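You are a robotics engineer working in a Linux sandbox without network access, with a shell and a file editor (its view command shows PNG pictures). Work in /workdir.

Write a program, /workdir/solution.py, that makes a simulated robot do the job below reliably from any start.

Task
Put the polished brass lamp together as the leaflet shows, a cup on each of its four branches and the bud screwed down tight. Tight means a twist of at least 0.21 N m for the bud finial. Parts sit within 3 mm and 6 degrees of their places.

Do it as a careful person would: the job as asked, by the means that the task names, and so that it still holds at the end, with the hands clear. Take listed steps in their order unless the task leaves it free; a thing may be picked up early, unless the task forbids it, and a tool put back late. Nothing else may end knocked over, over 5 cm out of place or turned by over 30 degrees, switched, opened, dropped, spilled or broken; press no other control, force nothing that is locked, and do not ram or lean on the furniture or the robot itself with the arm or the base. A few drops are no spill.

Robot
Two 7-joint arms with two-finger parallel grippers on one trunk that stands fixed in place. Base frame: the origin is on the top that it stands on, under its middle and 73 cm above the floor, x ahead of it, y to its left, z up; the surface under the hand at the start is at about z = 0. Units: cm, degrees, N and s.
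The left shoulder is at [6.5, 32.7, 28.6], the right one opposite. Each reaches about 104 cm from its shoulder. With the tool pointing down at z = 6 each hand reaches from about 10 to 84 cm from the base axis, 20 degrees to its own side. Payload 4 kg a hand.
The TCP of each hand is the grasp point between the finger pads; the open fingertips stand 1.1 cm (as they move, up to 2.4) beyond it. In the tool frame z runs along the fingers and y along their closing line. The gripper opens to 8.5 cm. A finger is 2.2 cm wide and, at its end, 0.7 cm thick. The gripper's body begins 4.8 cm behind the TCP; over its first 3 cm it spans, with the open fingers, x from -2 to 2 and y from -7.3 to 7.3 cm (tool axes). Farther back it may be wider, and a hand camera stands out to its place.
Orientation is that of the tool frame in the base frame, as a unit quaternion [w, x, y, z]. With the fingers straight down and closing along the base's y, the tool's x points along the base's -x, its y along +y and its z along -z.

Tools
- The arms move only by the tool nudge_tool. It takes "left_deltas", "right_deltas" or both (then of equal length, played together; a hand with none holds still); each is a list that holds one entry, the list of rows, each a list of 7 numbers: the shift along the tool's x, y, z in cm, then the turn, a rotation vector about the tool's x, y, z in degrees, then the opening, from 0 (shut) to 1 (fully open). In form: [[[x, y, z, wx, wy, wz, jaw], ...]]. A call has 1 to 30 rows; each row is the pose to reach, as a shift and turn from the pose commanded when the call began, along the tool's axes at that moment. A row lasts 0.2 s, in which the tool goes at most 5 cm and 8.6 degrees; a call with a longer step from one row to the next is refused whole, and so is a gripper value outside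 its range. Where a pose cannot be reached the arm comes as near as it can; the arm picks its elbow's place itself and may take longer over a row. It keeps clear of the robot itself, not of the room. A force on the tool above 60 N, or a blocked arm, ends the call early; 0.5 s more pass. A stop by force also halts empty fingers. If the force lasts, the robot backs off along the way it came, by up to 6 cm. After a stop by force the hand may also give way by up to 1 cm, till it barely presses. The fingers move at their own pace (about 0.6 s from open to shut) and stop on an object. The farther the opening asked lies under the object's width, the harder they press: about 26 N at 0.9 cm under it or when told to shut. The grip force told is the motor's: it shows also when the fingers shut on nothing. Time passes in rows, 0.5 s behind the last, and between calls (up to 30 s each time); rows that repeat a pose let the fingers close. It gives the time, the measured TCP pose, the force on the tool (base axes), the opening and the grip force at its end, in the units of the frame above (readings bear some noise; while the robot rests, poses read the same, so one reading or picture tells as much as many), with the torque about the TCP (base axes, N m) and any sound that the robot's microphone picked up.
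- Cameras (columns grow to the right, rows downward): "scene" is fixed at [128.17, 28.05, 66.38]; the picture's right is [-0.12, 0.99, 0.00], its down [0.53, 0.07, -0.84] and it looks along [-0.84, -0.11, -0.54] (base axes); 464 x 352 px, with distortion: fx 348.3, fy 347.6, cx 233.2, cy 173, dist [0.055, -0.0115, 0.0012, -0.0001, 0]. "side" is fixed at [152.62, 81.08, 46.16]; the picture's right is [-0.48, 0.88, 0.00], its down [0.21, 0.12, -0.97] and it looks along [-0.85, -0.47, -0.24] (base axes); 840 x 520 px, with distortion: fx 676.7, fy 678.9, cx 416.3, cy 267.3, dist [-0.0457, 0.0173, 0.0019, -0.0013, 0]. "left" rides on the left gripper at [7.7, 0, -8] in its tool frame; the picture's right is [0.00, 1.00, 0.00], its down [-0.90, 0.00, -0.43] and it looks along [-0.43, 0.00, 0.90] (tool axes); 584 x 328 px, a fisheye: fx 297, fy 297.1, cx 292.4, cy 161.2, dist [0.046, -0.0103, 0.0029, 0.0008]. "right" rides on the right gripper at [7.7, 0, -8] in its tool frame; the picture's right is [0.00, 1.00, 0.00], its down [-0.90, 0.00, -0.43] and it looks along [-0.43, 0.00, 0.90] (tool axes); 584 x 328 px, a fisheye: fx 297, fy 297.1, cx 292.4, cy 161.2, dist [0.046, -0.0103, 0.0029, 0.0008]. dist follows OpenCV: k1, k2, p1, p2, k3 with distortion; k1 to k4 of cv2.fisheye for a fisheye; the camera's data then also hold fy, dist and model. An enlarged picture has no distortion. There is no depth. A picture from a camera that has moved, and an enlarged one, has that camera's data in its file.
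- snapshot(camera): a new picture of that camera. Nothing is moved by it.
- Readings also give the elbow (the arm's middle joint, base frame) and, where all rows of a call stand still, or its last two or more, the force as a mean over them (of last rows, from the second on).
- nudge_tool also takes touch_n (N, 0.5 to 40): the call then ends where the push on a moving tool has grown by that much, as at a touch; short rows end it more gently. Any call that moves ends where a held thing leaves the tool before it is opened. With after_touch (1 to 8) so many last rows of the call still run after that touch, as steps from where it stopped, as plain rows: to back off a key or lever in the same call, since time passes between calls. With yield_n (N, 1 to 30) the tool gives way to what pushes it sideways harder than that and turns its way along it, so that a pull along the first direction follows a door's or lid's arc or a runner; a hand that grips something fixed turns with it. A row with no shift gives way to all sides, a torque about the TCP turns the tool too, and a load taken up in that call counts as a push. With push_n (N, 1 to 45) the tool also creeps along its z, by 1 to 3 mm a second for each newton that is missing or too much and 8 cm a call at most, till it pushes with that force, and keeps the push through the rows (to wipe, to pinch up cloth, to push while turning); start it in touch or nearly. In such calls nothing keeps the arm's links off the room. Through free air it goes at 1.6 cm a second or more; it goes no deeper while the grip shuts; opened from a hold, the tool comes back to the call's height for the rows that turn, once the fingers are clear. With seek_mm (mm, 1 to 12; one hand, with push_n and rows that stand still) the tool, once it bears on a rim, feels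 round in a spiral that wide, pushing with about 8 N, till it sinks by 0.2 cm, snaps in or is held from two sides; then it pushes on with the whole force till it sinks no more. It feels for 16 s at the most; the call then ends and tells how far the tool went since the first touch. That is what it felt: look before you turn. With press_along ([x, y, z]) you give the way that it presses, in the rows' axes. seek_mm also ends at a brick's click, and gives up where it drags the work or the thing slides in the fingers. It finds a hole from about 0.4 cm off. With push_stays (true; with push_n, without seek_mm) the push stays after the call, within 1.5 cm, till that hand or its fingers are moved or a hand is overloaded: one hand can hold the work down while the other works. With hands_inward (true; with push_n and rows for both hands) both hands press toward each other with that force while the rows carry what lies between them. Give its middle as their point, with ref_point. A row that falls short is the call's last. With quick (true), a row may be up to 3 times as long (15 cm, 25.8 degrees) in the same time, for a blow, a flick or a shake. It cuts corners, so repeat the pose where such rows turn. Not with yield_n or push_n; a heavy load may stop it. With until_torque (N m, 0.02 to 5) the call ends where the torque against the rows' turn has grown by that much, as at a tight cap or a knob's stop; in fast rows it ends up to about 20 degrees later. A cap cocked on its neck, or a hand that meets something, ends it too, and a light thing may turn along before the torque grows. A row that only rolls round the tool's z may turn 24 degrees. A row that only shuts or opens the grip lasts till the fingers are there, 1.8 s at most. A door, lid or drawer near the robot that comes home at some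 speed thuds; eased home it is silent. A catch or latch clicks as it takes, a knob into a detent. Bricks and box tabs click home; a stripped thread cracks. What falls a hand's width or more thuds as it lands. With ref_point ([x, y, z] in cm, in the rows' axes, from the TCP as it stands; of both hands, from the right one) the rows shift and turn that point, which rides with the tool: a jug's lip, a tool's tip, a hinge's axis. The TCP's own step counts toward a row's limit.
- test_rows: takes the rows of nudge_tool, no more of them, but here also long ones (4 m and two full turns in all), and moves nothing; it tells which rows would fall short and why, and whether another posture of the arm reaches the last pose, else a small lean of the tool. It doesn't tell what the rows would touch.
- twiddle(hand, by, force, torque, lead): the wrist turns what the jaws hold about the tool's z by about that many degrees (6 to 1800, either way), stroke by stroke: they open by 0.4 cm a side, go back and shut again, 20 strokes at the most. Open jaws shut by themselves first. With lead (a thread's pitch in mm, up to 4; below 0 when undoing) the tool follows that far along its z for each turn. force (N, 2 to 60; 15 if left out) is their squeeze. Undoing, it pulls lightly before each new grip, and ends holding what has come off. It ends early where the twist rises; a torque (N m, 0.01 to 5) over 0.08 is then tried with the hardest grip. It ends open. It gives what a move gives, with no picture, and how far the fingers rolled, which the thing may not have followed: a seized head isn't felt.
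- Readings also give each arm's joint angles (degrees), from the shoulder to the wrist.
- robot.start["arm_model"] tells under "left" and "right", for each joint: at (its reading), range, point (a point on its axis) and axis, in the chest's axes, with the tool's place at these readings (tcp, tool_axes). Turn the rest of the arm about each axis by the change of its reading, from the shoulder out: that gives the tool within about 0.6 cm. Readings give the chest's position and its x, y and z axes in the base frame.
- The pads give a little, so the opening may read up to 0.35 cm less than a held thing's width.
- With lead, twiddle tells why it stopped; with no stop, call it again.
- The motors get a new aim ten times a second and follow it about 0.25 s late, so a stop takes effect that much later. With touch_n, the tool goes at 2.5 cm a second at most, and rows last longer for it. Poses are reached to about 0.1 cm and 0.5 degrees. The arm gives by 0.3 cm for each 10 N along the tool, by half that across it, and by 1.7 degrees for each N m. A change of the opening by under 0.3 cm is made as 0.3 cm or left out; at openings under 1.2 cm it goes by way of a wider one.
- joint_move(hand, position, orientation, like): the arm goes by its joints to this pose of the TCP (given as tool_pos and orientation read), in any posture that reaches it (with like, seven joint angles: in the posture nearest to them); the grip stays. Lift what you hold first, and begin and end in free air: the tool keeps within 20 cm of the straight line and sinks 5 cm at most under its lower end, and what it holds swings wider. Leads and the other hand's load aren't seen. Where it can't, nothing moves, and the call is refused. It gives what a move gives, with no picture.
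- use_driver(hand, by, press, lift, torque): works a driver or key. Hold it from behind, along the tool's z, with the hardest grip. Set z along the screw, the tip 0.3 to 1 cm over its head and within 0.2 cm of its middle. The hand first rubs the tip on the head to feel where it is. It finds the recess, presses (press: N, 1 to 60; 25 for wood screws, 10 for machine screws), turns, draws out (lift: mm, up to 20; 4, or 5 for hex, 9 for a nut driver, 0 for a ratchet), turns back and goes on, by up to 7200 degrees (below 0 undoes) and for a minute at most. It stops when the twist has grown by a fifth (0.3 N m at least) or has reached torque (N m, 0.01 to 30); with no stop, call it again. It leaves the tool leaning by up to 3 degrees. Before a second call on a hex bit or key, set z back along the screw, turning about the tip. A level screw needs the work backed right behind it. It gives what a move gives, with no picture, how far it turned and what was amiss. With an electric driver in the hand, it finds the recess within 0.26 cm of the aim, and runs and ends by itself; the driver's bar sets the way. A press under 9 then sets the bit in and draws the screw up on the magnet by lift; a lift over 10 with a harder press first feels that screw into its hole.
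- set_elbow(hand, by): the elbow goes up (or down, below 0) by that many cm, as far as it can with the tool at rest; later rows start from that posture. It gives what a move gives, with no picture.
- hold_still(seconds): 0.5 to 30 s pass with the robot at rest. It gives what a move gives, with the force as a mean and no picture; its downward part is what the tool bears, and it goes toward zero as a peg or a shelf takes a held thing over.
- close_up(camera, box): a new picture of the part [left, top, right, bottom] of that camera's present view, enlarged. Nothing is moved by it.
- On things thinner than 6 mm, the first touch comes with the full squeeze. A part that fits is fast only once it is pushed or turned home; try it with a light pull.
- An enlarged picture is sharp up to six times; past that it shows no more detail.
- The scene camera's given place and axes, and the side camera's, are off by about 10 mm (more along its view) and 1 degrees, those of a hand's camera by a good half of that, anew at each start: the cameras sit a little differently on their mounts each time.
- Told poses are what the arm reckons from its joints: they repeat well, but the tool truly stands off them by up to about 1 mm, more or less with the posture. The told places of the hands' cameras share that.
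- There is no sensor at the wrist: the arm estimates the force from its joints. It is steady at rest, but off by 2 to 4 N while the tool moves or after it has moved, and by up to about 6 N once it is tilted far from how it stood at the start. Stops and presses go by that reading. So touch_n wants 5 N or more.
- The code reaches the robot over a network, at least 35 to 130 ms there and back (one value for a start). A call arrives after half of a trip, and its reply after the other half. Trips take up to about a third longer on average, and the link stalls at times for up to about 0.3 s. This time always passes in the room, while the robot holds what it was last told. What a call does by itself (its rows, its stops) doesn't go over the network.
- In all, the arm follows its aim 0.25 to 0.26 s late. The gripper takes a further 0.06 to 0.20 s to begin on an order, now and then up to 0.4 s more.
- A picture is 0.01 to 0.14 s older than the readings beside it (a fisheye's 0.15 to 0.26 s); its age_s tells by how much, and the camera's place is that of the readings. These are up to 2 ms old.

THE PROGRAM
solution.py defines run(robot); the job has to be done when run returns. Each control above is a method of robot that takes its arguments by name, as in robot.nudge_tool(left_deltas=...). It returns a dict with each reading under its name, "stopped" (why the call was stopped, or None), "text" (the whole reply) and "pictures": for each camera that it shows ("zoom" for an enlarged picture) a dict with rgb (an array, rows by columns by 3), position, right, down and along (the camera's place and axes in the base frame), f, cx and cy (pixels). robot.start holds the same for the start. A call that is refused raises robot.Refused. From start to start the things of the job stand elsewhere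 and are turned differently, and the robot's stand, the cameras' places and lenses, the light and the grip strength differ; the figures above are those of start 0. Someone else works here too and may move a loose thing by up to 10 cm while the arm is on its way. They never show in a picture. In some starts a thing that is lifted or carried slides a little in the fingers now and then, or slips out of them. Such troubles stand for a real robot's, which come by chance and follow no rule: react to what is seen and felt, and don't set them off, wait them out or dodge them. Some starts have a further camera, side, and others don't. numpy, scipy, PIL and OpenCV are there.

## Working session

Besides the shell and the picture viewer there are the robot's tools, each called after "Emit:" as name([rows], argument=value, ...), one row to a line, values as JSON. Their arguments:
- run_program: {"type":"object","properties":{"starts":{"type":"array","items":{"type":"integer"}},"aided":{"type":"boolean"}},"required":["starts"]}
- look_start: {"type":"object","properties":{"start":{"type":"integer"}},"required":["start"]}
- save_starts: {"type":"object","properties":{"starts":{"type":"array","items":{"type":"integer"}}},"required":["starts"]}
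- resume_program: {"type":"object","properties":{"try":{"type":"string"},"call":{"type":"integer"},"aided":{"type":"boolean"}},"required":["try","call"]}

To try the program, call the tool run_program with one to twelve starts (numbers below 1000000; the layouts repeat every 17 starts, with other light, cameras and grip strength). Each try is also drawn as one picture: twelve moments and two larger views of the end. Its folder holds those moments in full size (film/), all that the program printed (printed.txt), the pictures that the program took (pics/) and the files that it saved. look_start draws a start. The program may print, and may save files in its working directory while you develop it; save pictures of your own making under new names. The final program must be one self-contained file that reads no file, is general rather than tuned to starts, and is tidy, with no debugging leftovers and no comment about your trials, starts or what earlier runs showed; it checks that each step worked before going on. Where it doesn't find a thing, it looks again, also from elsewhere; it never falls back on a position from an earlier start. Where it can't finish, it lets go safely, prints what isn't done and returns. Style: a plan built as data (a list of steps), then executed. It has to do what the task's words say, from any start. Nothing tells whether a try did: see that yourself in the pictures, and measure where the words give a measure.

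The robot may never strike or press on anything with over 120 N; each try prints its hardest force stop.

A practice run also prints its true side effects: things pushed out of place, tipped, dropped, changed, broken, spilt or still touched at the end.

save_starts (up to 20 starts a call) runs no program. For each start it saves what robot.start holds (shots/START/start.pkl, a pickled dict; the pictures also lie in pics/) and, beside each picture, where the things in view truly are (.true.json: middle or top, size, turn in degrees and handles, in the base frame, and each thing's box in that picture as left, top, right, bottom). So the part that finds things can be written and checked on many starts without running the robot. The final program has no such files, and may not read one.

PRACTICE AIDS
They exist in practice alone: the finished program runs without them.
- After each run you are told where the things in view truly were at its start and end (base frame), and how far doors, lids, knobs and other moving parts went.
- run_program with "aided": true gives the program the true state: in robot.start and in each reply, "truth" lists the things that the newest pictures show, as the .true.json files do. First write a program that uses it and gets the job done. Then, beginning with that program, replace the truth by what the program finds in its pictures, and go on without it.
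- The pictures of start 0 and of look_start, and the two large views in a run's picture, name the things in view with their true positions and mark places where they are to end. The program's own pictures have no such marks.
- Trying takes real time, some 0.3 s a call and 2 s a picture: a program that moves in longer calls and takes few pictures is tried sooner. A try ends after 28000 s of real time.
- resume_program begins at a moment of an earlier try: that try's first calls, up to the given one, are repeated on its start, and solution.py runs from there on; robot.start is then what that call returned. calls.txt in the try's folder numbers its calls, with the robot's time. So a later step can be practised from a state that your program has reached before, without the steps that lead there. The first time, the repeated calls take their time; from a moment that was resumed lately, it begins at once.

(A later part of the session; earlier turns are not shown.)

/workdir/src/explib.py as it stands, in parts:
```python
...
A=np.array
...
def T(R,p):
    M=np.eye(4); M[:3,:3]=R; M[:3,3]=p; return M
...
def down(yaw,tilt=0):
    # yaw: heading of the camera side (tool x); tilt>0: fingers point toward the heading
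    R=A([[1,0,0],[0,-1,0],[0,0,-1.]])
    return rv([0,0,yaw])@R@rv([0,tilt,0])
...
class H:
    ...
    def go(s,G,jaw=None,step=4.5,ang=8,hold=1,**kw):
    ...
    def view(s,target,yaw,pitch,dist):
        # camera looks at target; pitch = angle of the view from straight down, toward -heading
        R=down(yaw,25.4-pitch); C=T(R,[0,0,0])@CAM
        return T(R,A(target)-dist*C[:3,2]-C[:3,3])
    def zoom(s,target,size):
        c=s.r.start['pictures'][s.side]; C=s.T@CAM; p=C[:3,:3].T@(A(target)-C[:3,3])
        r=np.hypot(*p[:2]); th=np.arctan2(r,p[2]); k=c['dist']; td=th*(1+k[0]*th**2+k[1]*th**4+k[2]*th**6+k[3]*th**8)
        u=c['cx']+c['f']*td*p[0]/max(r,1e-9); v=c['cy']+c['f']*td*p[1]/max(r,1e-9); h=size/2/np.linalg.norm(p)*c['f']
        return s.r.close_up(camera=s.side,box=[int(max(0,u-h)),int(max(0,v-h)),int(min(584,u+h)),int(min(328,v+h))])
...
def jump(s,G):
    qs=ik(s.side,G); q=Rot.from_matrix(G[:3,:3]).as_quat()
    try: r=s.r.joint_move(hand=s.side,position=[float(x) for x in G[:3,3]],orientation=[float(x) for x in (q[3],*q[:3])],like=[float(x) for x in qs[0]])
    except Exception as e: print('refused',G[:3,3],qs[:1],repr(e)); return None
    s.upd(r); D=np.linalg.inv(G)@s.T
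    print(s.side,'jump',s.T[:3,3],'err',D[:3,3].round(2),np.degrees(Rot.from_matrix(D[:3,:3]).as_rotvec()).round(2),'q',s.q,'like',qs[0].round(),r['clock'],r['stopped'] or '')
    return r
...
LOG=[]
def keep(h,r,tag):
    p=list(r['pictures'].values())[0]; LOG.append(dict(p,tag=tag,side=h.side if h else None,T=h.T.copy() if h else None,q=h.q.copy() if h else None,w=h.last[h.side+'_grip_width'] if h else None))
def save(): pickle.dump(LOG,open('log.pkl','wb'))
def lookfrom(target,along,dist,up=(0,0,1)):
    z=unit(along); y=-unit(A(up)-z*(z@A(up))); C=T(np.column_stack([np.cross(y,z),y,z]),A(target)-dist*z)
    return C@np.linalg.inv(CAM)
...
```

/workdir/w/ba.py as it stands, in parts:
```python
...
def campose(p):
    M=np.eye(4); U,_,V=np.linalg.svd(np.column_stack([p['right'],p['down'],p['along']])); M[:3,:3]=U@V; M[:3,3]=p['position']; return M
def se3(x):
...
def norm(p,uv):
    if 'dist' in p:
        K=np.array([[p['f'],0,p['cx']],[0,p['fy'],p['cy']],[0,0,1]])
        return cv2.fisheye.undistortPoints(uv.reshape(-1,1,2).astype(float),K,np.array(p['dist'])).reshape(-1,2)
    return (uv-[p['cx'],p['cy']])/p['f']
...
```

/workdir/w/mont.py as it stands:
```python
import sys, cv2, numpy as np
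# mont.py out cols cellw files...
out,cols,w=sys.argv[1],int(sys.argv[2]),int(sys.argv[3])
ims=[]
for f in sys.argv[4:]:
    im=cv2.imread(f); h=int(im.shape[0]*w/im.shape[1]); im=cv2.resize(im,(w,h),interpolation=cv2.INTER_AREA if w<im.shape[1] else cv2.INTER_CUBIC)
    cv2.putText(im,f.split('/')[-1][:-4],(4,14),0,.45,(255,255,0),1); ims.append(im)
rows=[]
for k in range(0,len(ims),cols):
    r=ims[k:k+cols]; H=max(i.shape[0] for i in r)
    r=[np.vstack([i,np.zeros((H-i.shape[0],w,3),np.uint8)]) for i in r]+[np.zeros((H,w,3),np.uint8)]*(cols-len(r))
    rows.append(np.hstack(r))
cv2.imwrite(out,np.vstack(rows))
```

View /workdir/w/m.png

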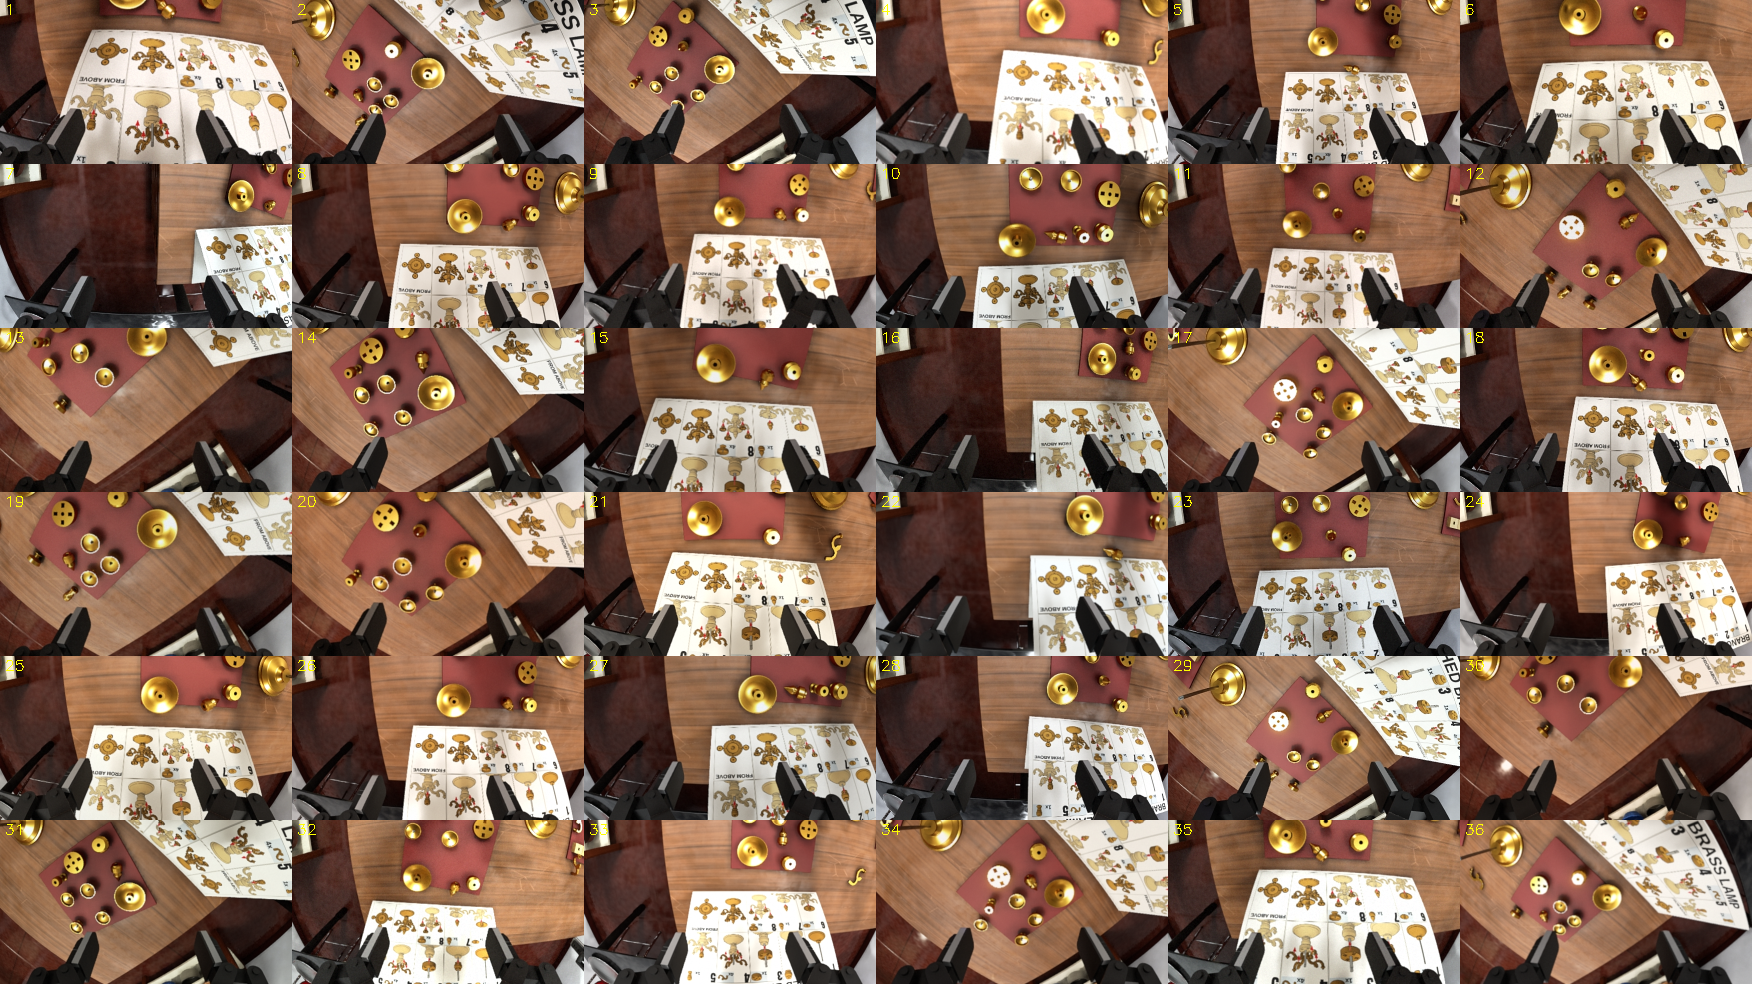

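```bash
cd /workdir; cat > w/e4.py <<'E'
def run(robot):
    R=H(robot,'right'); L=H(robot,'left'); t=time.time()
    tr={}
    for x in robot.start['truth']: tr.setdefault(x['name'],[]).append(A(x['centre']))
    F=tr['lamp foot'][0]
    def z(h,p,s,tag):
        try: keep(h,h.zoom(p,s),tag)
        except Exception as e: print(tag,e)
    R.jump(T(down(-150),[30,-55,42]))
    for yaw,pitch,dist in [(90,45,36),(150,25,40),(-160,15,42),(60,25,40),(0,25,40),(100,70,34),(110,5,42)]:
        if not L.jump(L.view(F*[1,1,.7],yaw,pitch,dist)): continue
        keep(L,robot.snapshot(camera='left'),'wide'); z(L,F,26,'foot'); z(L,F*[1,1,.2],15,'footbase'); z(L,F*[1,1,1.9],6,'tip')
    for yaw,pitch,dist in [(180,0,24),(90,45,26),(0,30,26),(-90,45,26),(90,70,24),(-90,70,24)]:
        b=A([20.8,1.3,3.3])
        if not L.jump(L.view(b,yaw,pitch,dist)): continue
        z(L,b,11,'branch holder'); keep(L,robot.snapshot(camera='left'),'wide')
    for yaw,pitch,dist in [(90,0,20),(0,20,22),(-90,20,22),(45,45,24)]:
        b=A([16.3,9.5,1.5])
        if not L.jump(L.view(b,yaw,pitch,dist)): continue
        z(L,b,11,'branch flat'); keep(L,robot.snapshot(camera='left'),'wide')
    L.jump(T(down(-90),[35,30,42]))
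    for yaw,pitch,dist in [(-90,45,36),(-150,25,40),(160,15,42),(-60,25,40),(0,25,40),(-110,5,42)]:
        if not R.jump(R.view(F*[1,1,.7],yaw,pitch,dist)): continue
        keep(R,robot.snapshot(camera='right'),'wide'); z(R,F,26,'foot'); z(R,F*[1,1,.2],15,'footbase'); z(R,F*[1,1,1.9],6,'tip')
    for yaw,pitch,dist in [(-90,68,24),(0,60,22),(-45,30,24)]:
        b=tr['slim lamp stem'][0]
        if not R.jump(R.view(b,yaw,pitch,dist)): continue
        z(R,b,8,'slim'); keep(R,robot.snapshot(camera='right'),'wide')
    P=A([40,-25,35.])
    R.jump(T(down(-90),P)); L.jump(lookfrom(P+[0,0,12],[0,-1,0],48,(0,0,-1)))
    for yaw,jaw in ((-90,1),(-90,0),(0,1)):
        R.go(T(down(yaw),P),jaw,hold=5); z(L,P+[0,0,13],36,f'grip{yaw}_{jaw}'); LOG[-1]['other']=R.T.copy(); LOG[-1]['ow']=R.last['right_grip_width']
    save(); print(time.time()-t)
E
cat src/explib.py w/e4.py > solution.py
```

```text
(no output)
```

Emit:
run_program(starts=[8], aided=true)

```text
start 8: the program ran to its end; ended at 200 s after 101 calls; force stops 0; side effects: none; picture: runs/008_start8/film.png
truly, at the start (base frame, cm): lamp foot middle [32.9, -19.7, 10.1], turned 113.0 degrees; stout lamp stem middle [40.0, -36.0, 2.8], turned -90.0 degrees; branch hub middle [31.0, -36.0, 1.9], turned -90.0 degrees; slim lamp stem middle [23.6, -37.3, 3.3], turned 34.0 degrees; crown dish middle [42.0, -53.6, 2.0], turned 49.0 degrees; lamp branch middle [15.6, 22.3, 1.2], turned 25.0 degrees; lamp branch middle [32.2, 16.8, 2.1], turned -65.0 degrees; lamp branch middle [16.3, 9.5, 1.5], turned 70.0 degrees; lamp branch middle [20.8, 1.3, 3.3], turned 172.0 degrees; wick cup middle [29.4, -43.3, 2.2], turned -87.0 degrees; wick cup middle [29.4, -56.7, 2.2], turned 22.0 degrees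; wick cup middle [19.0, -50.0, 2.2], turned 39.0 degrees; wick cup middle [13.7, -34.3, 1.7], turned -113.0 degrees; bud finial middle [43.3, -40.6, 2.0], turned 67.0 degrees; brass lamp leaflet middle [60.2, -49.7, 13.3], turned -92.0 degrees; lamp parts board middle [30.5, -45.0, 0.4], turned -90.0 degrees
truly, at the end (base frame, cm): lamp foot middle [32.9, -19.7, 10.1], turned 113.0 degrees; stout lamp stem middle [40.0, -36.0, 2.8], turned -90.0 degrees; branch hub middle [31.0, -36.0, 1.9], turned -90.0 degrees; slim lamp stem middle [23.6, -37.3, 3.3], turned 34.0 degrees; crown dish middle [42.0, -53.6, 2.0], turned 49.0 degrees; lamp branch middle [15.6, 22.3, 1.2], turned 25.0 degrees; lamp branch middle [32.2, 16.8, 2.1], turned -65.0 degrees; lamp branch middle [16.3, 9.5, 1.5], turned 70.0 degrees; lamp branch middle [20.8, 1.3, 3.3], turned 172.0 degrees; wick cup middle [29.4, -43.3, 2.2], turned -87.0 degrees; wick cup middle [29.4, -56.7, 2.2], turned 22.0 degrees; wick cup middle [19.0, -50.0, 2.2], turned 39.0 degrees; wick cup middle [13.7, -34.3, 1.7], turned -113.0 degrees; bud finial middle [43.3, -40.6, 2.0], turned 67.0 degrees; lamp parts board middle [30.5, -45.0, 0.4], turned -90.0 degrees; brass lamp leaflet middle [60.2, -49.7, 13.3], turned -92.0 degrees
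8  0.24 -0.16] q [ 8.6 -3.2  3.  88.8 -0.1 94.2 84.3] like [ 6. -3.  0. 89.  0. 94. 84.] 119.5 
right jump [ 32.88 -35.2   27.55] err [-0.01  0.02  0.03] [ 0.09 -0.03  0.07] q [-28.8   2.   -3.5 114.3 -18.4  73.1 -58. ] like [-25.   2.  -0. 114. -19.  73. -58.] 122.8 
right jump [ 24.9  -24.33  35.3 ] err [-0.02 -0.01 -0.03] [-0.15  0.15 -0.02] q [ -41.3  -21.2  -40.7  108.8  -13.5   88.3 -146.8] like [ -40.  -22.  -40.  110.  -14.   88. -147.] 128.2 
right jump [ 28.43 -18.06  38.37] err [0.02 0.01 0.01] [-0.02 -0.02 -0.11] q [ 10.9  -0.7 -13.8  94.   -7.4  94.1 135.4] like [ 25.  -1.   0.  94.  -7.  94. 135.] 143.3 
right jump [ 37.51 -27.69  35.25] err [-0.04  0.    0.02] [-0.18 -0.03 -0.1 ] q [  4.3   1.2  -5.5  96.9   0.5  81.8 -69.8] like [ 10.   1.  -0.  97.   0.  82. -70.] 154.6 
right jump [ 42.1  -19.68  35.25] err [-0.06 -0.02  0.02] [0.11 0.17 0.  ] q [ 19.4   9.5  -0.9  87.5   0.3  82.3 -20.3] like [ 20.  10.  -0.  87.   0.  83. -20.] 158.0 
right jump [ 33.14 -19.01  38.7 ] err [0.02 0.01 0.04] [ 0.17  0.09 -0.19] q [  39.4   10.6    1.7   83.5   10.9  103.1 -146.6] like [  38.   11.   -0.   83.   11.  103. -147.] 165.4 
right jump [ 23.59 -48.5   11.62] err [ 0.02  0.01 -0.03] [0.06 0.14 0.15] q [-63.6  37.2   1.1 114.4 -18.7  69.1 -12.3] like [-64.  37.   0. 114. -18.  69. -13.] 173.1 
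right jump [ 31.8  -37.3   12.04] err [0.05 0.   0.02] [ 0.08 -0.06 -0.14] q [ -5.8  36.    0.1 107.    3.4  71.5   3.9] like [ -6.  36.  -0. 107.   3.  71.   4.] 176.5 
right jump [ 26.2  -39.9   16.75] err [-0.01  0.   -0.02] [ 0.04 -0.13  0.22] q [-19.    2.9   3.2 134.1  -2.9  47.3 -21. ] like [-22.   3.   0. 134.  -2.  47. -22.] 178.8 
right jump [ 40.   -24.98  35.03] err [-0.02  0.   -0.03] [ 0.   -0.32  0.16] q [  11.4    5.2   -1.5   93.    -0.1   81.7 -103. ] like [  13.    5.   -0.   93.   -0.   82. -103.] 183.8 
left jump [39.99 12.47 50.49] err [ 0.03 -0.01  0.01] [ 0.   -0.22  0.  ] q [ -9.7   5.5   3.3  97.  -62.8  96.1 -73.1] like [-12.   6.   0.  97. -62.  96. -74.] 192.4 
right at [ 40.02 -25.04  34.92] err [ 0.04 -0.02  0.08] [-0.    0.32  0.16] q [  11.8    5.4   -1.7   93.1    0.6   81.7 -103.6] F [0.2, 0.3, 0.2] w 8.53 
right at [ 39.98 -25.02  35.04] err [ 0.02  0.02 -0.04] [ 0.   -0.32 -0.49] q [  11.4    5.2   -1.6   93.    -0.1   81.7 -102.4] F [0.0, -0.7, 2.2] w 0.0 
right at [ 40.   -24.95  35.01] err [ 0.   -0.05 -0.01] [-0.23  0.11  0.23] q [  6.9   5.5  -7.1  92.8   0.9  81.7 -14.3] F [0.0, -1.0, 0.9] w 8.53 
214.47185850143433
```

```bash
cd /workdir
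python3 - <<'E'
import pickle,cv2,numpy as np
L=pickle.load(open('/workdir/runs/008_start8/log.pkl','rb'))
print([(i,p['tag']) for i,p in enumerate(L) if p['tag'] not in('wide',)])
g=lambda k,w:[cv2.resize(p['rgb'][:,:,::-1],(w,w),interpolation=cv2.INTER_AREA) for p in L if p['tag'].startswith(k)]
a=g('footbase',400); b=g('tip',400); c=g('slim',400); d=g('branch h',400); e=g('branch f',400); f=g('grip',533)
cv2.imwrite('/workdir/w/m.png',np.vstack([np.hstack([a[5],a[1],b[5],c[0]]),np.hstack([d[0],d[-2],d[-1],e[0]]),np.hstack(f+[np.zeros((533,1,3),np.uint8)])]))
E
```

```text
[(1, 'foot'), (2, 'footbase'), (3, 'tip'), (5, 'foot'), (6, 'footbase'), (7, 'tip'), (9, 'foot'), (10, 'footbase'), (11, 'tip'), (13, 'foot'), (14, 'footbase'), (15, 'tip'), (17, 'foot'), (18, 'footbase'), (19, 'tip'), (20, 'branch holder'), (22, 'branch holder'), (24, 'branch holder'), (26, 'branch holder'), (28, 'branch holder'), (30, 'branch flat'), (32, 'branch flat'), (34, 'branch flat'), (36, 'branch flat'), (39, 'foot'), (40, 'footbase'), (41, 'tip'), (43, 'foot'), (44, 'footbase'), (45, 'tip'), (47, 'foot'), (48, 'footbase'), (49, 'tip'), (51, 'foot'), (52, 'footbase'), (53, 'tip'), (55, 'foot'), (56, 'footbase'), (57, 'tip'), (59, 'foot'), (60, 'footbase'), (61, 'tip'), (62, 'slim'), (64, 'slim'), (66, 'slim'), (68, 'grip-90_1'), (69, 'grip-90_0'), (70, 'grip0_1')]
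```

View /workdir/w/m.png

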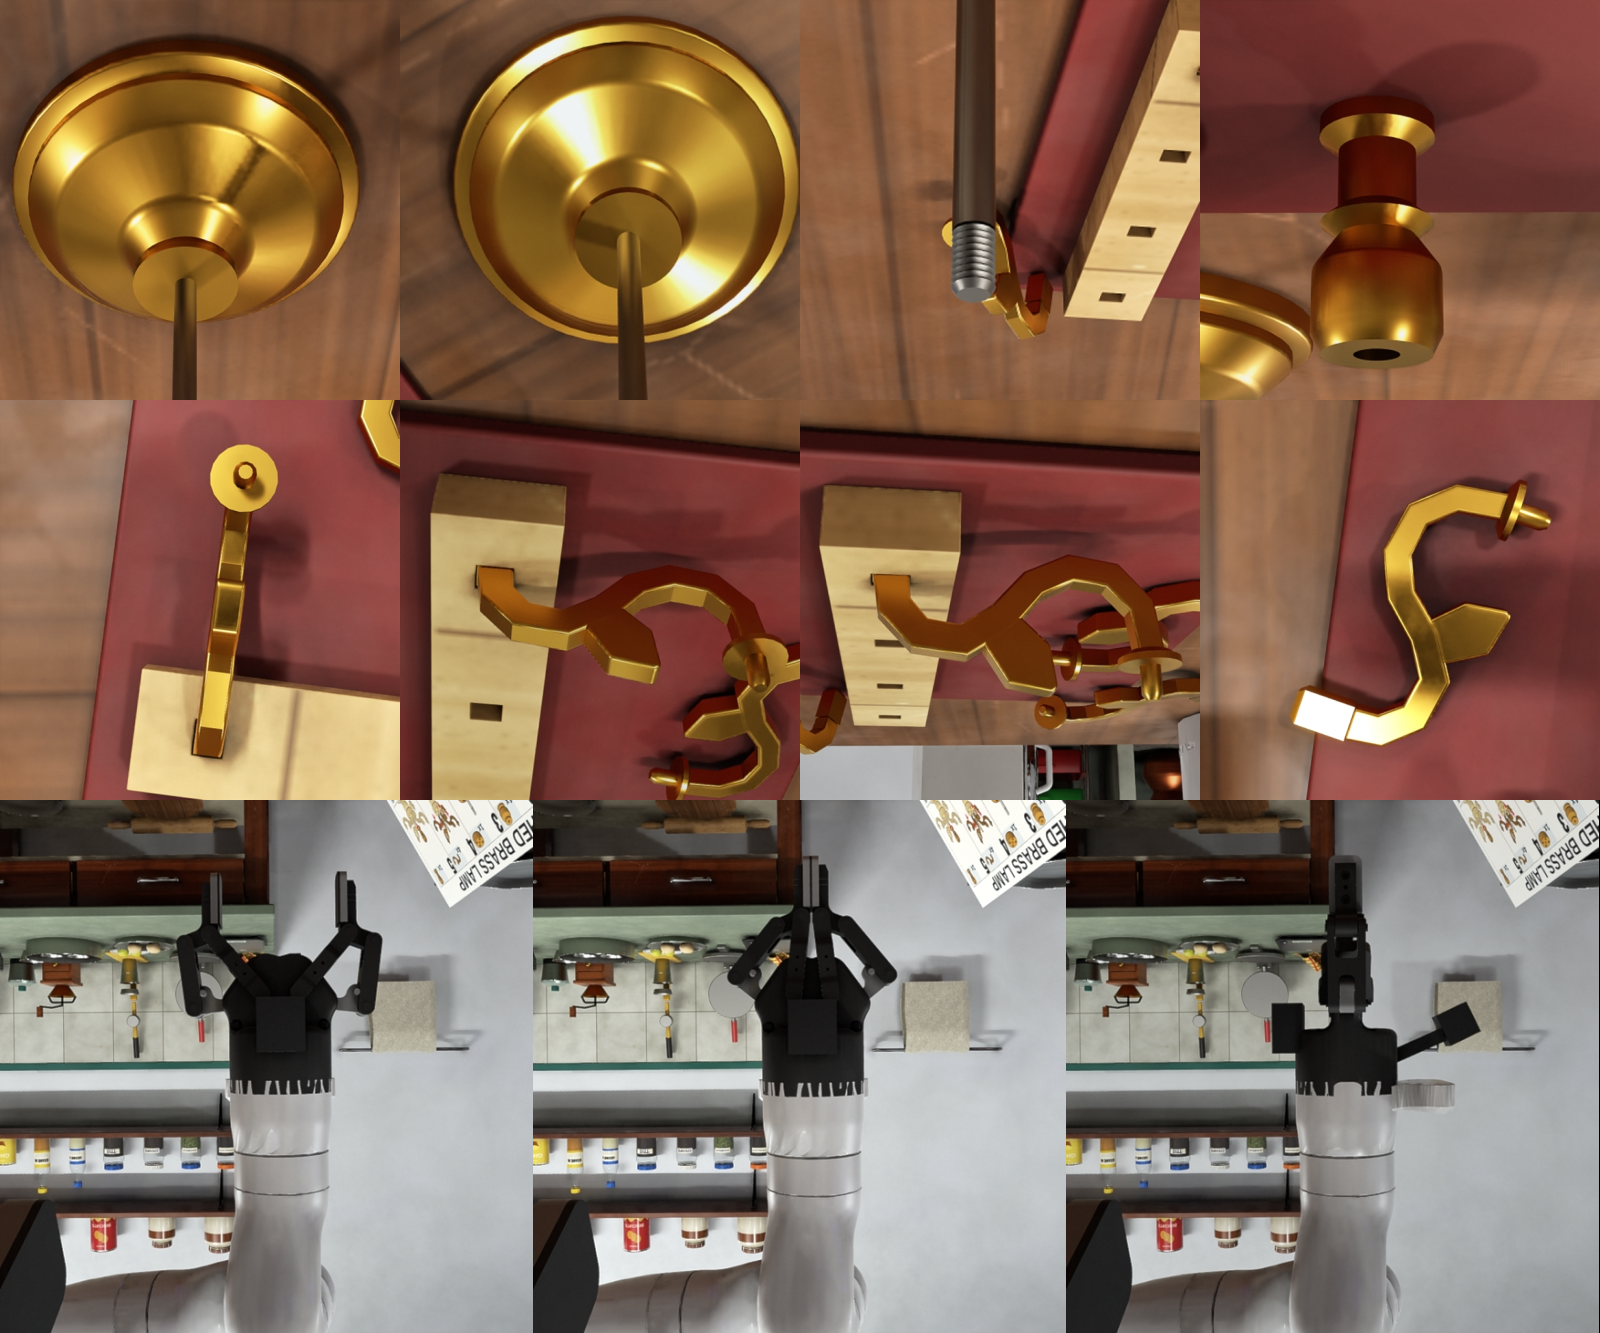

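```bash
cd /workdir; python3 - <<'E'
import pickle,cv2,numpy as np
def uv(rgb):
    x=np.log(cv2.GaussianBlur(rgb.astype(np.float32),(0,0),1)+6); return x[...,1]-x[...,0], x[...,2]-x[...,1]
def hist(ims):
    H=np.zeros((280,280)); C=np.zeros((280,280,3))
    for im in ims:
        u,v=uv(im); a=np.clip(((u+1.9)*125).astype(int),0,279).ravel(); b=np.clip(((.4-v)*100).astype(int),0,279).ravel()
        np.add.at(H,(b,a),1); np.add.at(C,(b,a),im.reshape(-1,3))
    col=(C/np.maximum(H,1)[...,None])[...,::-1]; g=np.repeat((np.log1p(H)/np.log1p(H.max())*255)[...,None],3,2)
    for im in (col,g):
        for t in (-1.5,-1,-.5,0): im[:,int((t+1.9)*125)]=(255,120,0)
        for t in (-2,-1.5,-1,-.5,0): im[int((.4-t)*100)]=(255,120,0)
    return np.vstack([col,g]).astype(np.uint8)
L4=pickle.load(open('runs/004_start5/log.pkl','rb')); L8=pickle.load(open('runs/008_start8/log.pkl','rb'))
o=[hist([p['rgb'] for p in L4 if p['tag'] in('board',)]),hist([p['rgb'] for p in L4 if p['tag'] in('bud finial','slim lamp stem')]),hist([p['rgb'] for p in L8 if p['tag'].startswith('branch')]),hist([p['rgb'] for p in L8 if p['tag'].startswith('foot') and p['side']=='right'])]
S=[pickle.load(open(f'shots/{i}/start.pkl','rb')) for i in range(37)]
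o.append(hist([s['pictures'][c]['rgb'] for s in S for c in ('left','right')]))
cv2.imwrite('w/m.png',np.hstack(o))
def mode(im):
    u,v=uv(im); m=(u>-.6)&(u<-.15)&(v>-.6)&(v<-.1)&(im[...,0]>60); return np.round([np.median(u[m]),np.median(v[m]),np.median(im[...,0][m]),m.mean()],2)
print([tuple(mode(p['rgb'])[:3].tolist()) for p in L4 if p['tag'] in('slim lamp stem','board')])
M=np.array([mode(s['pictures'][c]['rgb']) for s in S for c in ('left','right')]); print(np.percentile(M,[0,10,50,90,100],axis=0))
E
```

```text
[(-0.35, -0.29, 112.0), (-0.37, -0.31, 94.0), (-0.31, -0.25, 139.0), (-0.32, -0.27, 127.0), (-0.34, -0.29, 121.0), (-0.31, -0.25, 140.0), (-0.33, -0.27, 137.0), (-0.31, -0.26, 132.0), (-0.33, -0.28, 135.0), (-0.31, -0.26, 142.0), (-0.33, -0.28, 125.0), (-0.32, -0.27, 136.0), (-0.32, -0.26, 130.0), (-0.35, -0.31, 141.0), (-0.34, -0.29, 125.0), (-0.28, -0.21, 166.0), (-0.37, -0.33, 128.0), (-0.27, -0.19, 135.0), (-0.34, -0.29, 117.0), (-0.35, -0.3, 125.0), (-0.35, -0.3, 114.0), (-0.34, -0.28, 114.0), (-0.35, -0.3, 124.0), (-0.32, -0.25, 126.0)]
[[-3.900e-01 -3.600e-01  1.260e+02  2.000e-01]
 [-3.700e-01 -3.300e-01  1.363e+02  3.230e-01]
 [-3.200e-01 -2.900e-01  1.550e+02  4.600e-01]
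 [-3.000e-01 -2.600e-01  1.784e+02  5.800e-01]
 [-2.600e-01 -2.000e-01  2.120e+02  6.200e-01]]
```

View /workdir/w/m.png

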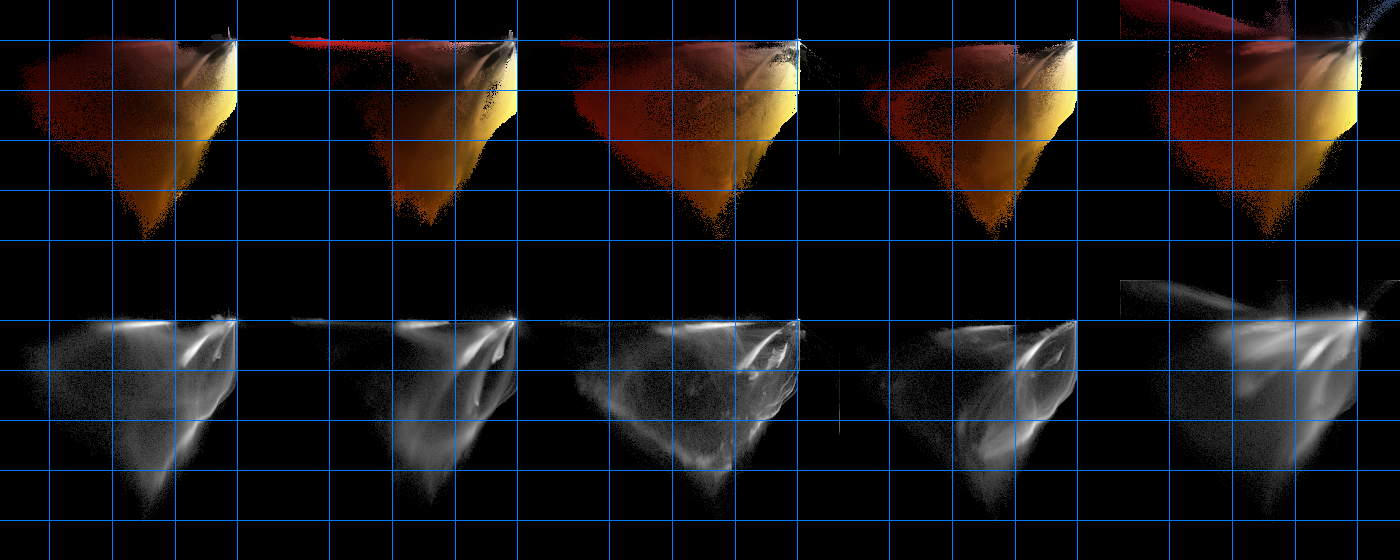

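```bash
cd /workdir; cat > src/a_base.py <<'E'
"""Put the branched brass lamp together, in the order of its leaflet.

The parts are found by fitting their shapes to the pictures of the hand cameras. Each is gripped in a way that
also suits its seat (if need be after standing it up or passing it to the other hand), measured in the fingers,
lowered by touch, and looked at again before the next step begins. Units: cm, degrees, N.
"""
from dataclasses import dataclass, field
from functools import lru_cache
from itertools import product

import cv2
import numpy as np
from scipy.spatial.transform import Rotation

X, Y, Z = np.eye(3)


class Trouble(Exception):
    """A step did not work out; the message says how."""


# ---------------------------------------------------------------------------------------------------- poses

def unit(v):
    v = np.asarray(v, float)
    return v / np.maximum(np.linalg.norm(v, axis=-1, keepdims=True), 1e-9)


def frame(axes=np.eye(3), origin=(0, 0, 0)):
    pose = np.eye(4)
    pose[:3, :3], pose[:3, 3] = axes, origin
    return pose


def shift(v):
    return frame(origin=v)


def turn(vector):
    """The pose that turns by a rotation vector."""
    return frame(cv2.Rodrigues(np.radians(np.asarray(vector, float)))[0])


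def twist(x):
    """The pose of a shift and a rotation vector."""
    return shift(x[:3]) @ turn(x[3:6])


def untwist(pose):
    return np.r_[pose[:3, 3], Rotation.from_matrix(pose[:3, :3]).as_rotvec(degrees=True)]


def inverse(pose):
    return frame(pose[:3, :3].T, -pose[:3, :3].T @ pose[:3, 3])


def apply(pose, points):
    return np.asarray(points, float) @ pose[:3, :3].T + pose[:3, 3]


def angle(a, b):
    return np.degrees(np.arccos(np.clip(np.sum(unit(a) * unit(b), axis=-1), -1, 1)))


def apart(a, b):
    """The distance and the angle between two poses."""
    x = untwist(inverse(a) @ b)
    return np.linalg.norm(x[:3]), np.linalg.norm(x[3:])


def tipped(pose, axis, about=(0, 0, 0)):
    """The pose turned the shortest way, about a point of its own, till its z runs along the axis."""
    pivot = apply(pose, about)
    vector = unit(np.cross(pose[:3, 2], axis)) * angle(pose[:3, 2], axis)
    return shift(pivot) @ turn(vector) @ shift(-pivot) @ pose


def between(a, b, step, degrees):
    """Poses on the straight way from a (left out) to b."""
    x = untwist(inverse(a) @ b)
    count = int(max(np.linalg.norm(x[:3]) / step, np.linalg.norm(x[3:]) / degrees)) + 1
    return [a @ twist(x * k / count) for k in range(1, count + 1)]


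E
cat > src/b_shapes.py <<'E'
# --------------------------------------------------------------------------------------------------- shapes

class Outline:
    """A counter-clockwise polygon with a table of the signed distances to it."""

    def __init__(self, corners):
        self.corners = np.array(corners, float)
        self.sides = np.roll(self.corners, -1, axis=0) - self.corners
        self.normals = unit(self.sides[:, ::-1] * (1, -1))
        size = np.ptp(self.corners, axis=0)
        self.cell = np.clip(size.max() / 400, 0.02, 0.1)
        self.low = self.corners.min(0) - 3
        filled = np.zeros(((size[::-1] + 6) / self.cell).astype(int), np.uint8)
        cv2.fillPoly(filled, [np.int32((self.corners - self.low) / self.cell * 16)], 1, shift=4)
        self.table = (cv2.distanceTransform(1 - filled, cv2.DIST_L2, 5)
                      - cv2.distanceTransform(filled, cv2.DIST_L2, 5) + 0.5) * self.cell

    def distance(self, a, b):
        a, b = (a - self.low[0]) / self.cell + 0.5, (b - self.low[1]) / self.cell + 0.5
        i, j = np.clip(a, 0, self.table.shape[1] - 1), np.clip(b, 0, self.table.shape[0] - 1)
        return self.table[j.astype(int), i.astype(int)] + np.maximum(abs(a - i), abs(b - j)) * self.cell

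    def walk(self, step):
        """Evenly spaced points of the rim, and the side that each lies on."""
        counts = np.ceil(np.linalg.norm(self.sides, axis=1) / step).astype(int)
        side = np.repeat(np.arange(len(counts)), counts)
        share = np.concatenate([(np.arange(n) + 0.5) / n for n in counts])
        return self.corners[side] + share[:, None] * self.sides[side], side


class Piece:
    """A simple solid. Its creases are rows of a point, the tangent and the normals of the two faces."""

    def place(self, pose, skin, creases, brass):
        self.pose, self.back, self.brass = pose, inverse(pose), brass
        self.skin, self.creases = apply(pose, skin), creases
        self.middle = (skin.min(0) + skin.max(0)) / 2
        self.radius = np.linalg.norm(skin - self.middle, axis=1).max() + 0.2

    def distance(self, points):
        return self.own_distance(apply(self.back, points))

    def contours(self, eye):
        return np.zeros((0, 4, 3))

    def edges(self, eye):
        """Edges that face the eye: point, tangent, outward direction, and whether the solid ends there."""
        eye = apply(self.back, eye)
        facing = np.einsum("nkj,nj->nk", self.creases[:, 2:], eye - self.creases[:, 0]) > 0
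        contours = self.contours(eye)
        rows = np.concatenate([self.creases[facing.any(1)], contours])
        rim = np.r_[~facing.all(1)[facing.any(1)], np.ones(len(contours), bool)]
        axes = self.pose[:3, :3].T
        return apply(self.pose, rows[:, 0]), rows[:, 1] @ axes, unit(rows[:, 2] + rows[:, 3]) @ axes, rim

    def hides(self, points, eye, margin):
        """Which of the points lie behind this piece as seen from the eye."""
        points, eye = apply(self.back, points), apply(self.back, eye)
        rays = unit(eye - points)
        nearest = np.sum((self.middle - points) * rays, axis=1)
        half = np.sqrt(np.maximum(self.radius ** 2 - np.sum((self.middle - points) ** 2, axis=1) + nearest ** 2, 0))
        first, last = np.maximum(nearest - half, 0.1), np.minimum(nearest + half, np.linalg.norm(eye - points, axis=1))
        hidden = last > first
        reach = first[hidden, None] + (last - first)[hidden, None] * np.linspace(0, 1, 32) ** 1.3
        probes = points[hidden, None] + reach[..., None] * rays[hidden, None]
        hidden[hidden] = self.own_distance(probes).min(1) < margin
        return hidden


class Lathe(Piece):
    """A turned solid about z; its profile is a list of (radius, height) from the bottom outward and up."""

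    def __init__(self, profile, pose=np.eye(4), step=0.22, brass=True):
        self.profile = Outline(profile)
        self.section = Outline([(r or -2, z) for r, z in profile])
        self.line, self.side = self.profile.walk(step)
        on_face = self.line[:, 0] > 0
        self.line, self.side = self.line[on_face], self.side[on_face]
        normals, creases = self.profile.normals, []
        for (r, z), before, after in zip(profile, np.roll(normals, 1, axis=0), normals):
            if r > 0 and before @ after < 0.94:
                out = self.spokes(r, step)
                creases.append(np.stack([r * out + z * Z, np.cross(Z, out), before[0] * out + before[1] * Z,
                                         after[0] * out + after[1] * Z], axis=1))
        skin = np.concatenate([r * self.spokes(r, step) + z * Z for r, z in [*self.line, *profile]])
        self.place(pose, skin, np.concatenate(creases), brass)

    @staticmethod
    def spokes(radius, step):
        a = np.linspace(0, 2 * np.pi, max(12, int(2 * np.pi * radius / step)), endpoint=False)
        return np.c_[np.cos(a), np.sin(a), 0 * a]

    def own_distance(self, p):
        return self.section.distance(np.hypot(p[..., 0], p[..., 1]), p[..., 2])

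    def contours(self, eye):
        (r, z), (nr, nz) = self.line.T, self.profile.normals[self.side].T
        with np.errstate(divide="ignore", invalid="ignore"):
            cosine = (nr * r - nz * (eye[2] - z)) / (nr * np.hypot(eye[0], eye[1]))
        keep = np.tile(np.flatnonzero((abs(cosine) < 0.98) & (nr > 0)), 2)
        a = np.arctan2(eye[1], eye[0]) + np.arccos(cosine[keep]) * np.repeat([1, -1], len(keep) // 2)
        out = np.c_[np.cos(a), np.sin(a), 0 * a]
        r, z, nr, nz = (v[keep, None] for v in (r, z, nr, nz))
        return np.stack([r * out + z * Z, nr * Z - nz * out, nr * out + nz * Z, nr * out + nz * Z], axis=1)


class Prism(Piece):
    """A counter-clockwise polygon in x and z, drawn out evenly to both sides along y."""

    def __init__(self, corners, thickness, pose=np.eye(4), step=0.22, brass=True):
        self.section, self.half = Outline(corners), thickness / 2
        line, side = self.section.walk(step)
        rim, along, out, corner, normal = (np.insert(v, 1, 0, axis=1) for v in (
            line, unit(self.section.sides[side]), self.section.normals[side], self.section.corners,
            self.section.normals))
        creases = [np.stack([rim + s * self.half * Y, along, out, 0 * out + s * Y], axis=1) for s in (1, -1)]
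        depths = np.linspace(-self.half, self.half, int(thickness / step) + 2)
        sharp = np.sum(normal * np.roll(normal, 1, axis=0), axis=1) < 0.6
        creases += [np.stack([corner + y * Y, 0 * corner + Y, normal, np.roll(normal, 1, axis=0)], axis=1)[sharp]
                    for y in depths[1:-1]]
        grid = np.array(list(product(np.arange(corner[:, 0].min(), corner[:, 0].max(), step), [0],
                                     np.arange(corner[:, 2].min(), corner[:, 2].max(), step))))
        face = grid[self.section.distance(grid[:, 0], grid[:, 2]) < 0]
        skin = [np.r_[rim, corner] + y * Y for y in depths] + [face + self.half * Y, face - self.half * Y]
        self.place(pose, np.concatenate(skin), np.concatenate(creases), brass)

    def own_distance(self, p):
        return np.maximum(self.section.distance(p[..., 0], p[..., 2]), abs(p[..., 1]) - self.half)


def block(low, high, **options):
    (x0, y0, z0), (x1, y1, z1) = low, high
    return Prism([(x0, z0), (x1, z0), (x1, z1), (x0, z1)], y1 - y0, shift((y0 + y1) / 2 * Y), **options)


class Shape:
    """A rigid thing made of pieces. Marks are loops of further edges on its flat top, such as sockets."""

    def __init__(self, name, *pieces, marks=()):
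        self.name, self.pieces = name, pieces
        self.skin = np.concatenate([piece.skin for piece in pieces])
        self.middle = (self.skin.min(0) + self.skin.max(0)) / 2
        self.radius = np.linalg.norm(self.skin - self.middle, axis=1).max()
        self.height = self.skin[:, 2].max()
        self.marks = np.array([(a + (b - a) * share, unit(b - a)) for loop in map(np.array, marks)
                               for a, b in zip(loop, np.roll(loop, 1, axis=0))
                               for share in np.linspace(0.15, 0.85, 5)]).reshape(-1, 2, 3)

    def distance(self, points):
        return np.min([piece.distance(points) for piece in self.pieces], axis=0)

    def hides(self, points, eye, margin):
        return np.any([piece.hides(points, eye, margin) for piece in self.pieces], axis=0)

    def edges(self, eye):
        """Visible edges: point, tangent, outward direction, and whether brass ends there."""
        found = []
        for piece in self.pieces:
            points, tangents, out, rim = piece.edges(eye)
            found.append((points, tangents, out, rim & piece.brass))
        if len(self.marks) and eye[2] > self.height:
            found.append((self.marks[:, 0], self.marks[:, 1], 0 * self.marks[:, 0] + Z, np.zeros(len(self.marks), bool)))
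        points, tangents, out, rim = map(np.concatenate, zip(*found))
        lifted = points + 0.04 * out
        seen = (self.distance(lifted) > 0) & ~self.hides(lifted, eye, 0)
        return points[seen], tangents[seen], out[seen], rim[seen]


E
cat > src/d_vision.py <<'E'
# --------------------------------------------------------------------------------------------------- seeing

def ramp(x, zero, one):
    return np.clip((x - zero) / (one - zero), 0, 1)


def tints(rgb):
    """Brightness, and the logarithms of green over red and of blue over green."""
    logs = np.log(cv2.GaussianBlur(rgb.astype(np.float32), (0, 0), 0.8) + 6)
    return np.exp(logs[..., 0]) - 6, logs[..., 1] - logs[..., 0], logs[..., 2] - logs[..., 1]


def brassy(rgb):
    """How much each pixel looks like brass: poor in blue, or a glint, or mirroring the red board."""
    red, green, blue = tints(rgb)
    glint = ramp(red, 238, 250) * ramp(green, -0.1, -0.05)
    mirror = ramp(green, -0.65, -0.85) * ramp(blue, -0.2, -0.35)
    return np.maximum(ramp(blue, -0.48, -0.66), np.maximum(glint, mirror))


class View:
    """An undistorted picture. The camera's pose is the told one times the correction of its mount."""

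    def __init__(self, picture, mount, fingers):
        axes = Rotation.from_matrix(np.column_stack([picture[k] for k in ("right", "down", "along")])).as_matrix()
        self.told, self.mount, self.fingers = frame(axes, picture["position"]), mount, fingers
        self.rgb, self.f = picture["rgb"], picture["f"]
        self.centre = np.array([picture["cx"], picture["cy"]]) - 0.5
        self.size = np.array(self.rgb.shape[1::-1])
        logs = np.log(self.rgb.astype(np.float32) + 16)
        layers = [(logs.mean(2) - 2.7) * 88, (logs[..., 1] - logs[..., 0] + 2) * 88,
                  (logs[..., 2] - logs[..., 1] + 2.3) * 88, brassy(self.rgb) * 255]
        self.levels = [cv2.GaussianBlur(np.clip(np.dstack(layers), 0, 255).astype(np.uint8), (0, 0), 0.8)]
        for _ in range(3):
            self.levels.append(cv2.pyrDown(self.levels[-1]))

    @property
    def pose(self):
        return self.told @ self.mount

    def project(self, points):
        """Pixels of points that are given in the camera's frame."""
        return points[..., :2] / np.maximum(points[..., 2:], 1e-3) * self.f + self.centre

    def pixels(self, points):
        return self.project(apply(inverse(self.pose), points))

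    def holds(self, pixels, border=0):
        return np.all((pixels >= border) & (pixels <= self.size - 1 - border), axis=-1)

    def sample(self, pixels, level=0):
        return cv2.remap(self.levels[level], (pixels / 2 ** level).astype(np.float32), None, cv2.INTER_LINEAR,
                         borderMode=cv2.BORDER_REPLICATE).astype(np.float32)


class Probe:
    """Short lines across a shape's expected edges in one view, and the picture's edges along them."""

    def __init__(self, view, shape, relative, reach, screens=()):
        eye = inverse(relative)[:3, 3]
        points, tangents, out, rim = shape.edges(eye)
        at = view.project(apply(relative, points))
        keep = view.holds(at, 4)
        for other, pose in [*screens, view.fingers]:
            there = inverse(pose) @ relative
            keep[keep] = ~other.hides(apply(there, points[keep] + 0.1 * out[keep]), apply(there, eye), 0.05)
        keep &= abs(np.sum(tangents * unit(eye - points), axis=1)) < 0.95
        self.view, self.points, self.count = view, points[keep], int(keep.sum())
        if not self.count:
            return
        at, rim = at[keep], rim[keep, None]
        along = unit(view.project(apply(relative, self.points + 0.02 * tangents[keep])) - at)
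        self.across = along[:, ::-1] * (1, -1)
        outward = view.project(apply(relative, self.points + 0.02 * out[keep])) - at
        self.across *= np.where(np.sum(outward * self.across, axis=1) < 0, -1, 1)[:, None]
        self.at, self.pixel = at, np.median(apply(relative, self.points)[:, 2]) / view.f
        level = int(np.clip(np.log2(max(reach / 12, 0.022) / self.pixel + 1e-9) + 0.3, 0, 3))
        self.grain = self.pixel * 2 ** level
        half = int(reach / self.grain) + 4
        steps = np.arange(-half, half + 1.0)
        lines = at[:, None] + steps[:, None] * self.across[:, None] * 2 ** level
        left, middle, right = (view.sample(lines + s * along[:, None] * 2 ** level, level) for s in (-1.5, 0, 1.5))
        colour = (left + middle + right) / 3
        slope = np.linalg.norm(colour[:, 2:, :3] - colour[:, :-2, :3], axis=2)
        askew = np.linalg.norm(left[:, 1:-1, :3] - right[:, 1:-1, :3], axis=2)
        before, here, after = slope[:, 1:-3], slope[:, 2:-2], slope[:, 3:-1]
        peak = (here > before) & (here >= after)
        bend = np.where(peak, before - 2 * here + after, -1)
        self.offsets = (steps[3:-3] + 0.5 * peak * (before - after) / bend) * self.grain
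        strength = np.maximum(here - askew[:, 2:-2], 0) ** 2
        inside, outside = colour[:, 1:-5, 3] / 255, colour[:, 5:-1, 3] / 255
        fitting = np.where(rim, np.clip(0.6 + 0.6 * (inside - outside), 0.05, 1), 0.7)
        self.weights = peak * strength / (strength + 8 ** 2) * fitting

    def moved(self, relative):
        """How far each edge point goes along its line when the shape takes this pose."""
        return np.sum((self.view.project(apply(relative, self.points)) - self.at) * self.across, axis=1) * self.pixel

    def match(self, moved, spread):
        """For each line the likely place of its edge, and how well the picture bears it out."""
        likely = self.weights * np.exp(-0.5 * ((self.offsets - moved[:, None]) / max(spread, 0.8 * self.grain)) ** 2)
        sharp = likely ** 2
        return np.sum(sharp * self.offsets, axis=1) / (sharp.sum(1) + 1e-12), likely.max(1)


def adjust(sights, leeway, reaches):
    """Fit unknowns x, about 0 within the leeway, so that the edges of shapes meet those in pictures.

    sights(x) lists (view, shape, its pose in the camera's frame, things that may hide it). Gives x and the
    mean support of the edges, from 0 to 1.
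    """
    leeway = np.asarray(leeway, float)
    x, support = np.zeros(len(leeway)), 0.0
    for reach in reaches:
        probes = [Probe(view, shape, relative, reach, screens) for view, shape, relative, screens in sights(x)]
        used = [k for k, probe in enumerate(probes) if probe.count]
        if sum(probe.count for probe in probes) < 12:
            return x, 0.0
        varied = [sights(x + 1e-3 * e) for e in np.eye(len(x))]
        slopes = [np.column_stack([probes[k].moved(v[k][2]) / 1e-3 for v in varied]) for k in used]
        step = np.zeros(len(x))
        for spread in reach * np.array([0.6, 0.45, 0.33, 0.25, 0.2, 0.2]):
            normal, pull, supports = np.diag(leeway ** -2), -x * leeway ** -2, []
            for k, slope in zip(used, slopes):
                place, trust = probes[k].match(slope @ step, spread)
                weight = trust / (trust + 0.25) / (3 * max(spread, probes[k].grain)) ** 2
                normal, pull = normal + (slope.T * weight) @ slope, pull + slope.T @ (weight * place)
                supports.append(trust)
            step = np.linalg.solve(normal, pull)
        x, support = x + step, np.concatenate(supports).mean()
    return x, support


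COARSE, NEAR, FINE = (0.6, 0.45, 0.3, 0.2, 0.12), (0.3, 0.2, 0.12), (0.15, 0.1)
LOOSE = (1, 1, 1, 20, 20, 20)


def fit(views, shape, pose, leeway=LOOSE, reaches=COARSE, screens=()):
    """The pose near this one at which the shape suits the views best, and the support for it."""
    middle = pose @ shift(shape.middle)
    backs = [inverse(view.pose) for view in views]
    hiding = [[(other, back @ place) for other, place in screens] for back in backs]

    def sights(x):
        place = middle @ twist(x) @ shift(-shape.middle)
        return [(view, shape, back @ place, hide) for view, back, hide in zip(views, backs, hiding)]

    x, support = adjust(sights, leeway, reaches)
    return middle @ twist(x) @ shift(-shape.middle), support


E
python3 - <<'E'
import pickle,cv2,numpy as np,sys
sys.path.insert(0,'/workdir/w')
from ba import campose
L=pickle.load(open('/workdir/runs/008_start8/log.pkl','rb'))
p=L[30]; C=campose(p)
# rectified top face of the lying branch
xs,ys=np.meshgrid(np.arange(-5.5,5.5,.0125),np.arange(5.5,-5.5,-.0125)); a=np.radians(70)
P=np.stack([16.3+xs*np.cos(a)-ys*np.sin(a),9.5+xs*np.sin(a)+ys*np.cos(a),xs*0+1.8],-1)
Q=(P-C[:3,3])@C[:3,:3]; uv=(Q[...,:2]/Q[...,2:]*p['f']+[p['cx'],p['cy']]).astype(np.float32)
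im=cv2.remap(p['rgb'][:,:,::-1],uv,None,cv2.INTER_CUBIC)
for k in range(0,880,80): im[k,::4]=255; im[::4,k]=255
cv2.imwrite('/workdir/w/m.png',im)
E
```

```text
(no output)
```

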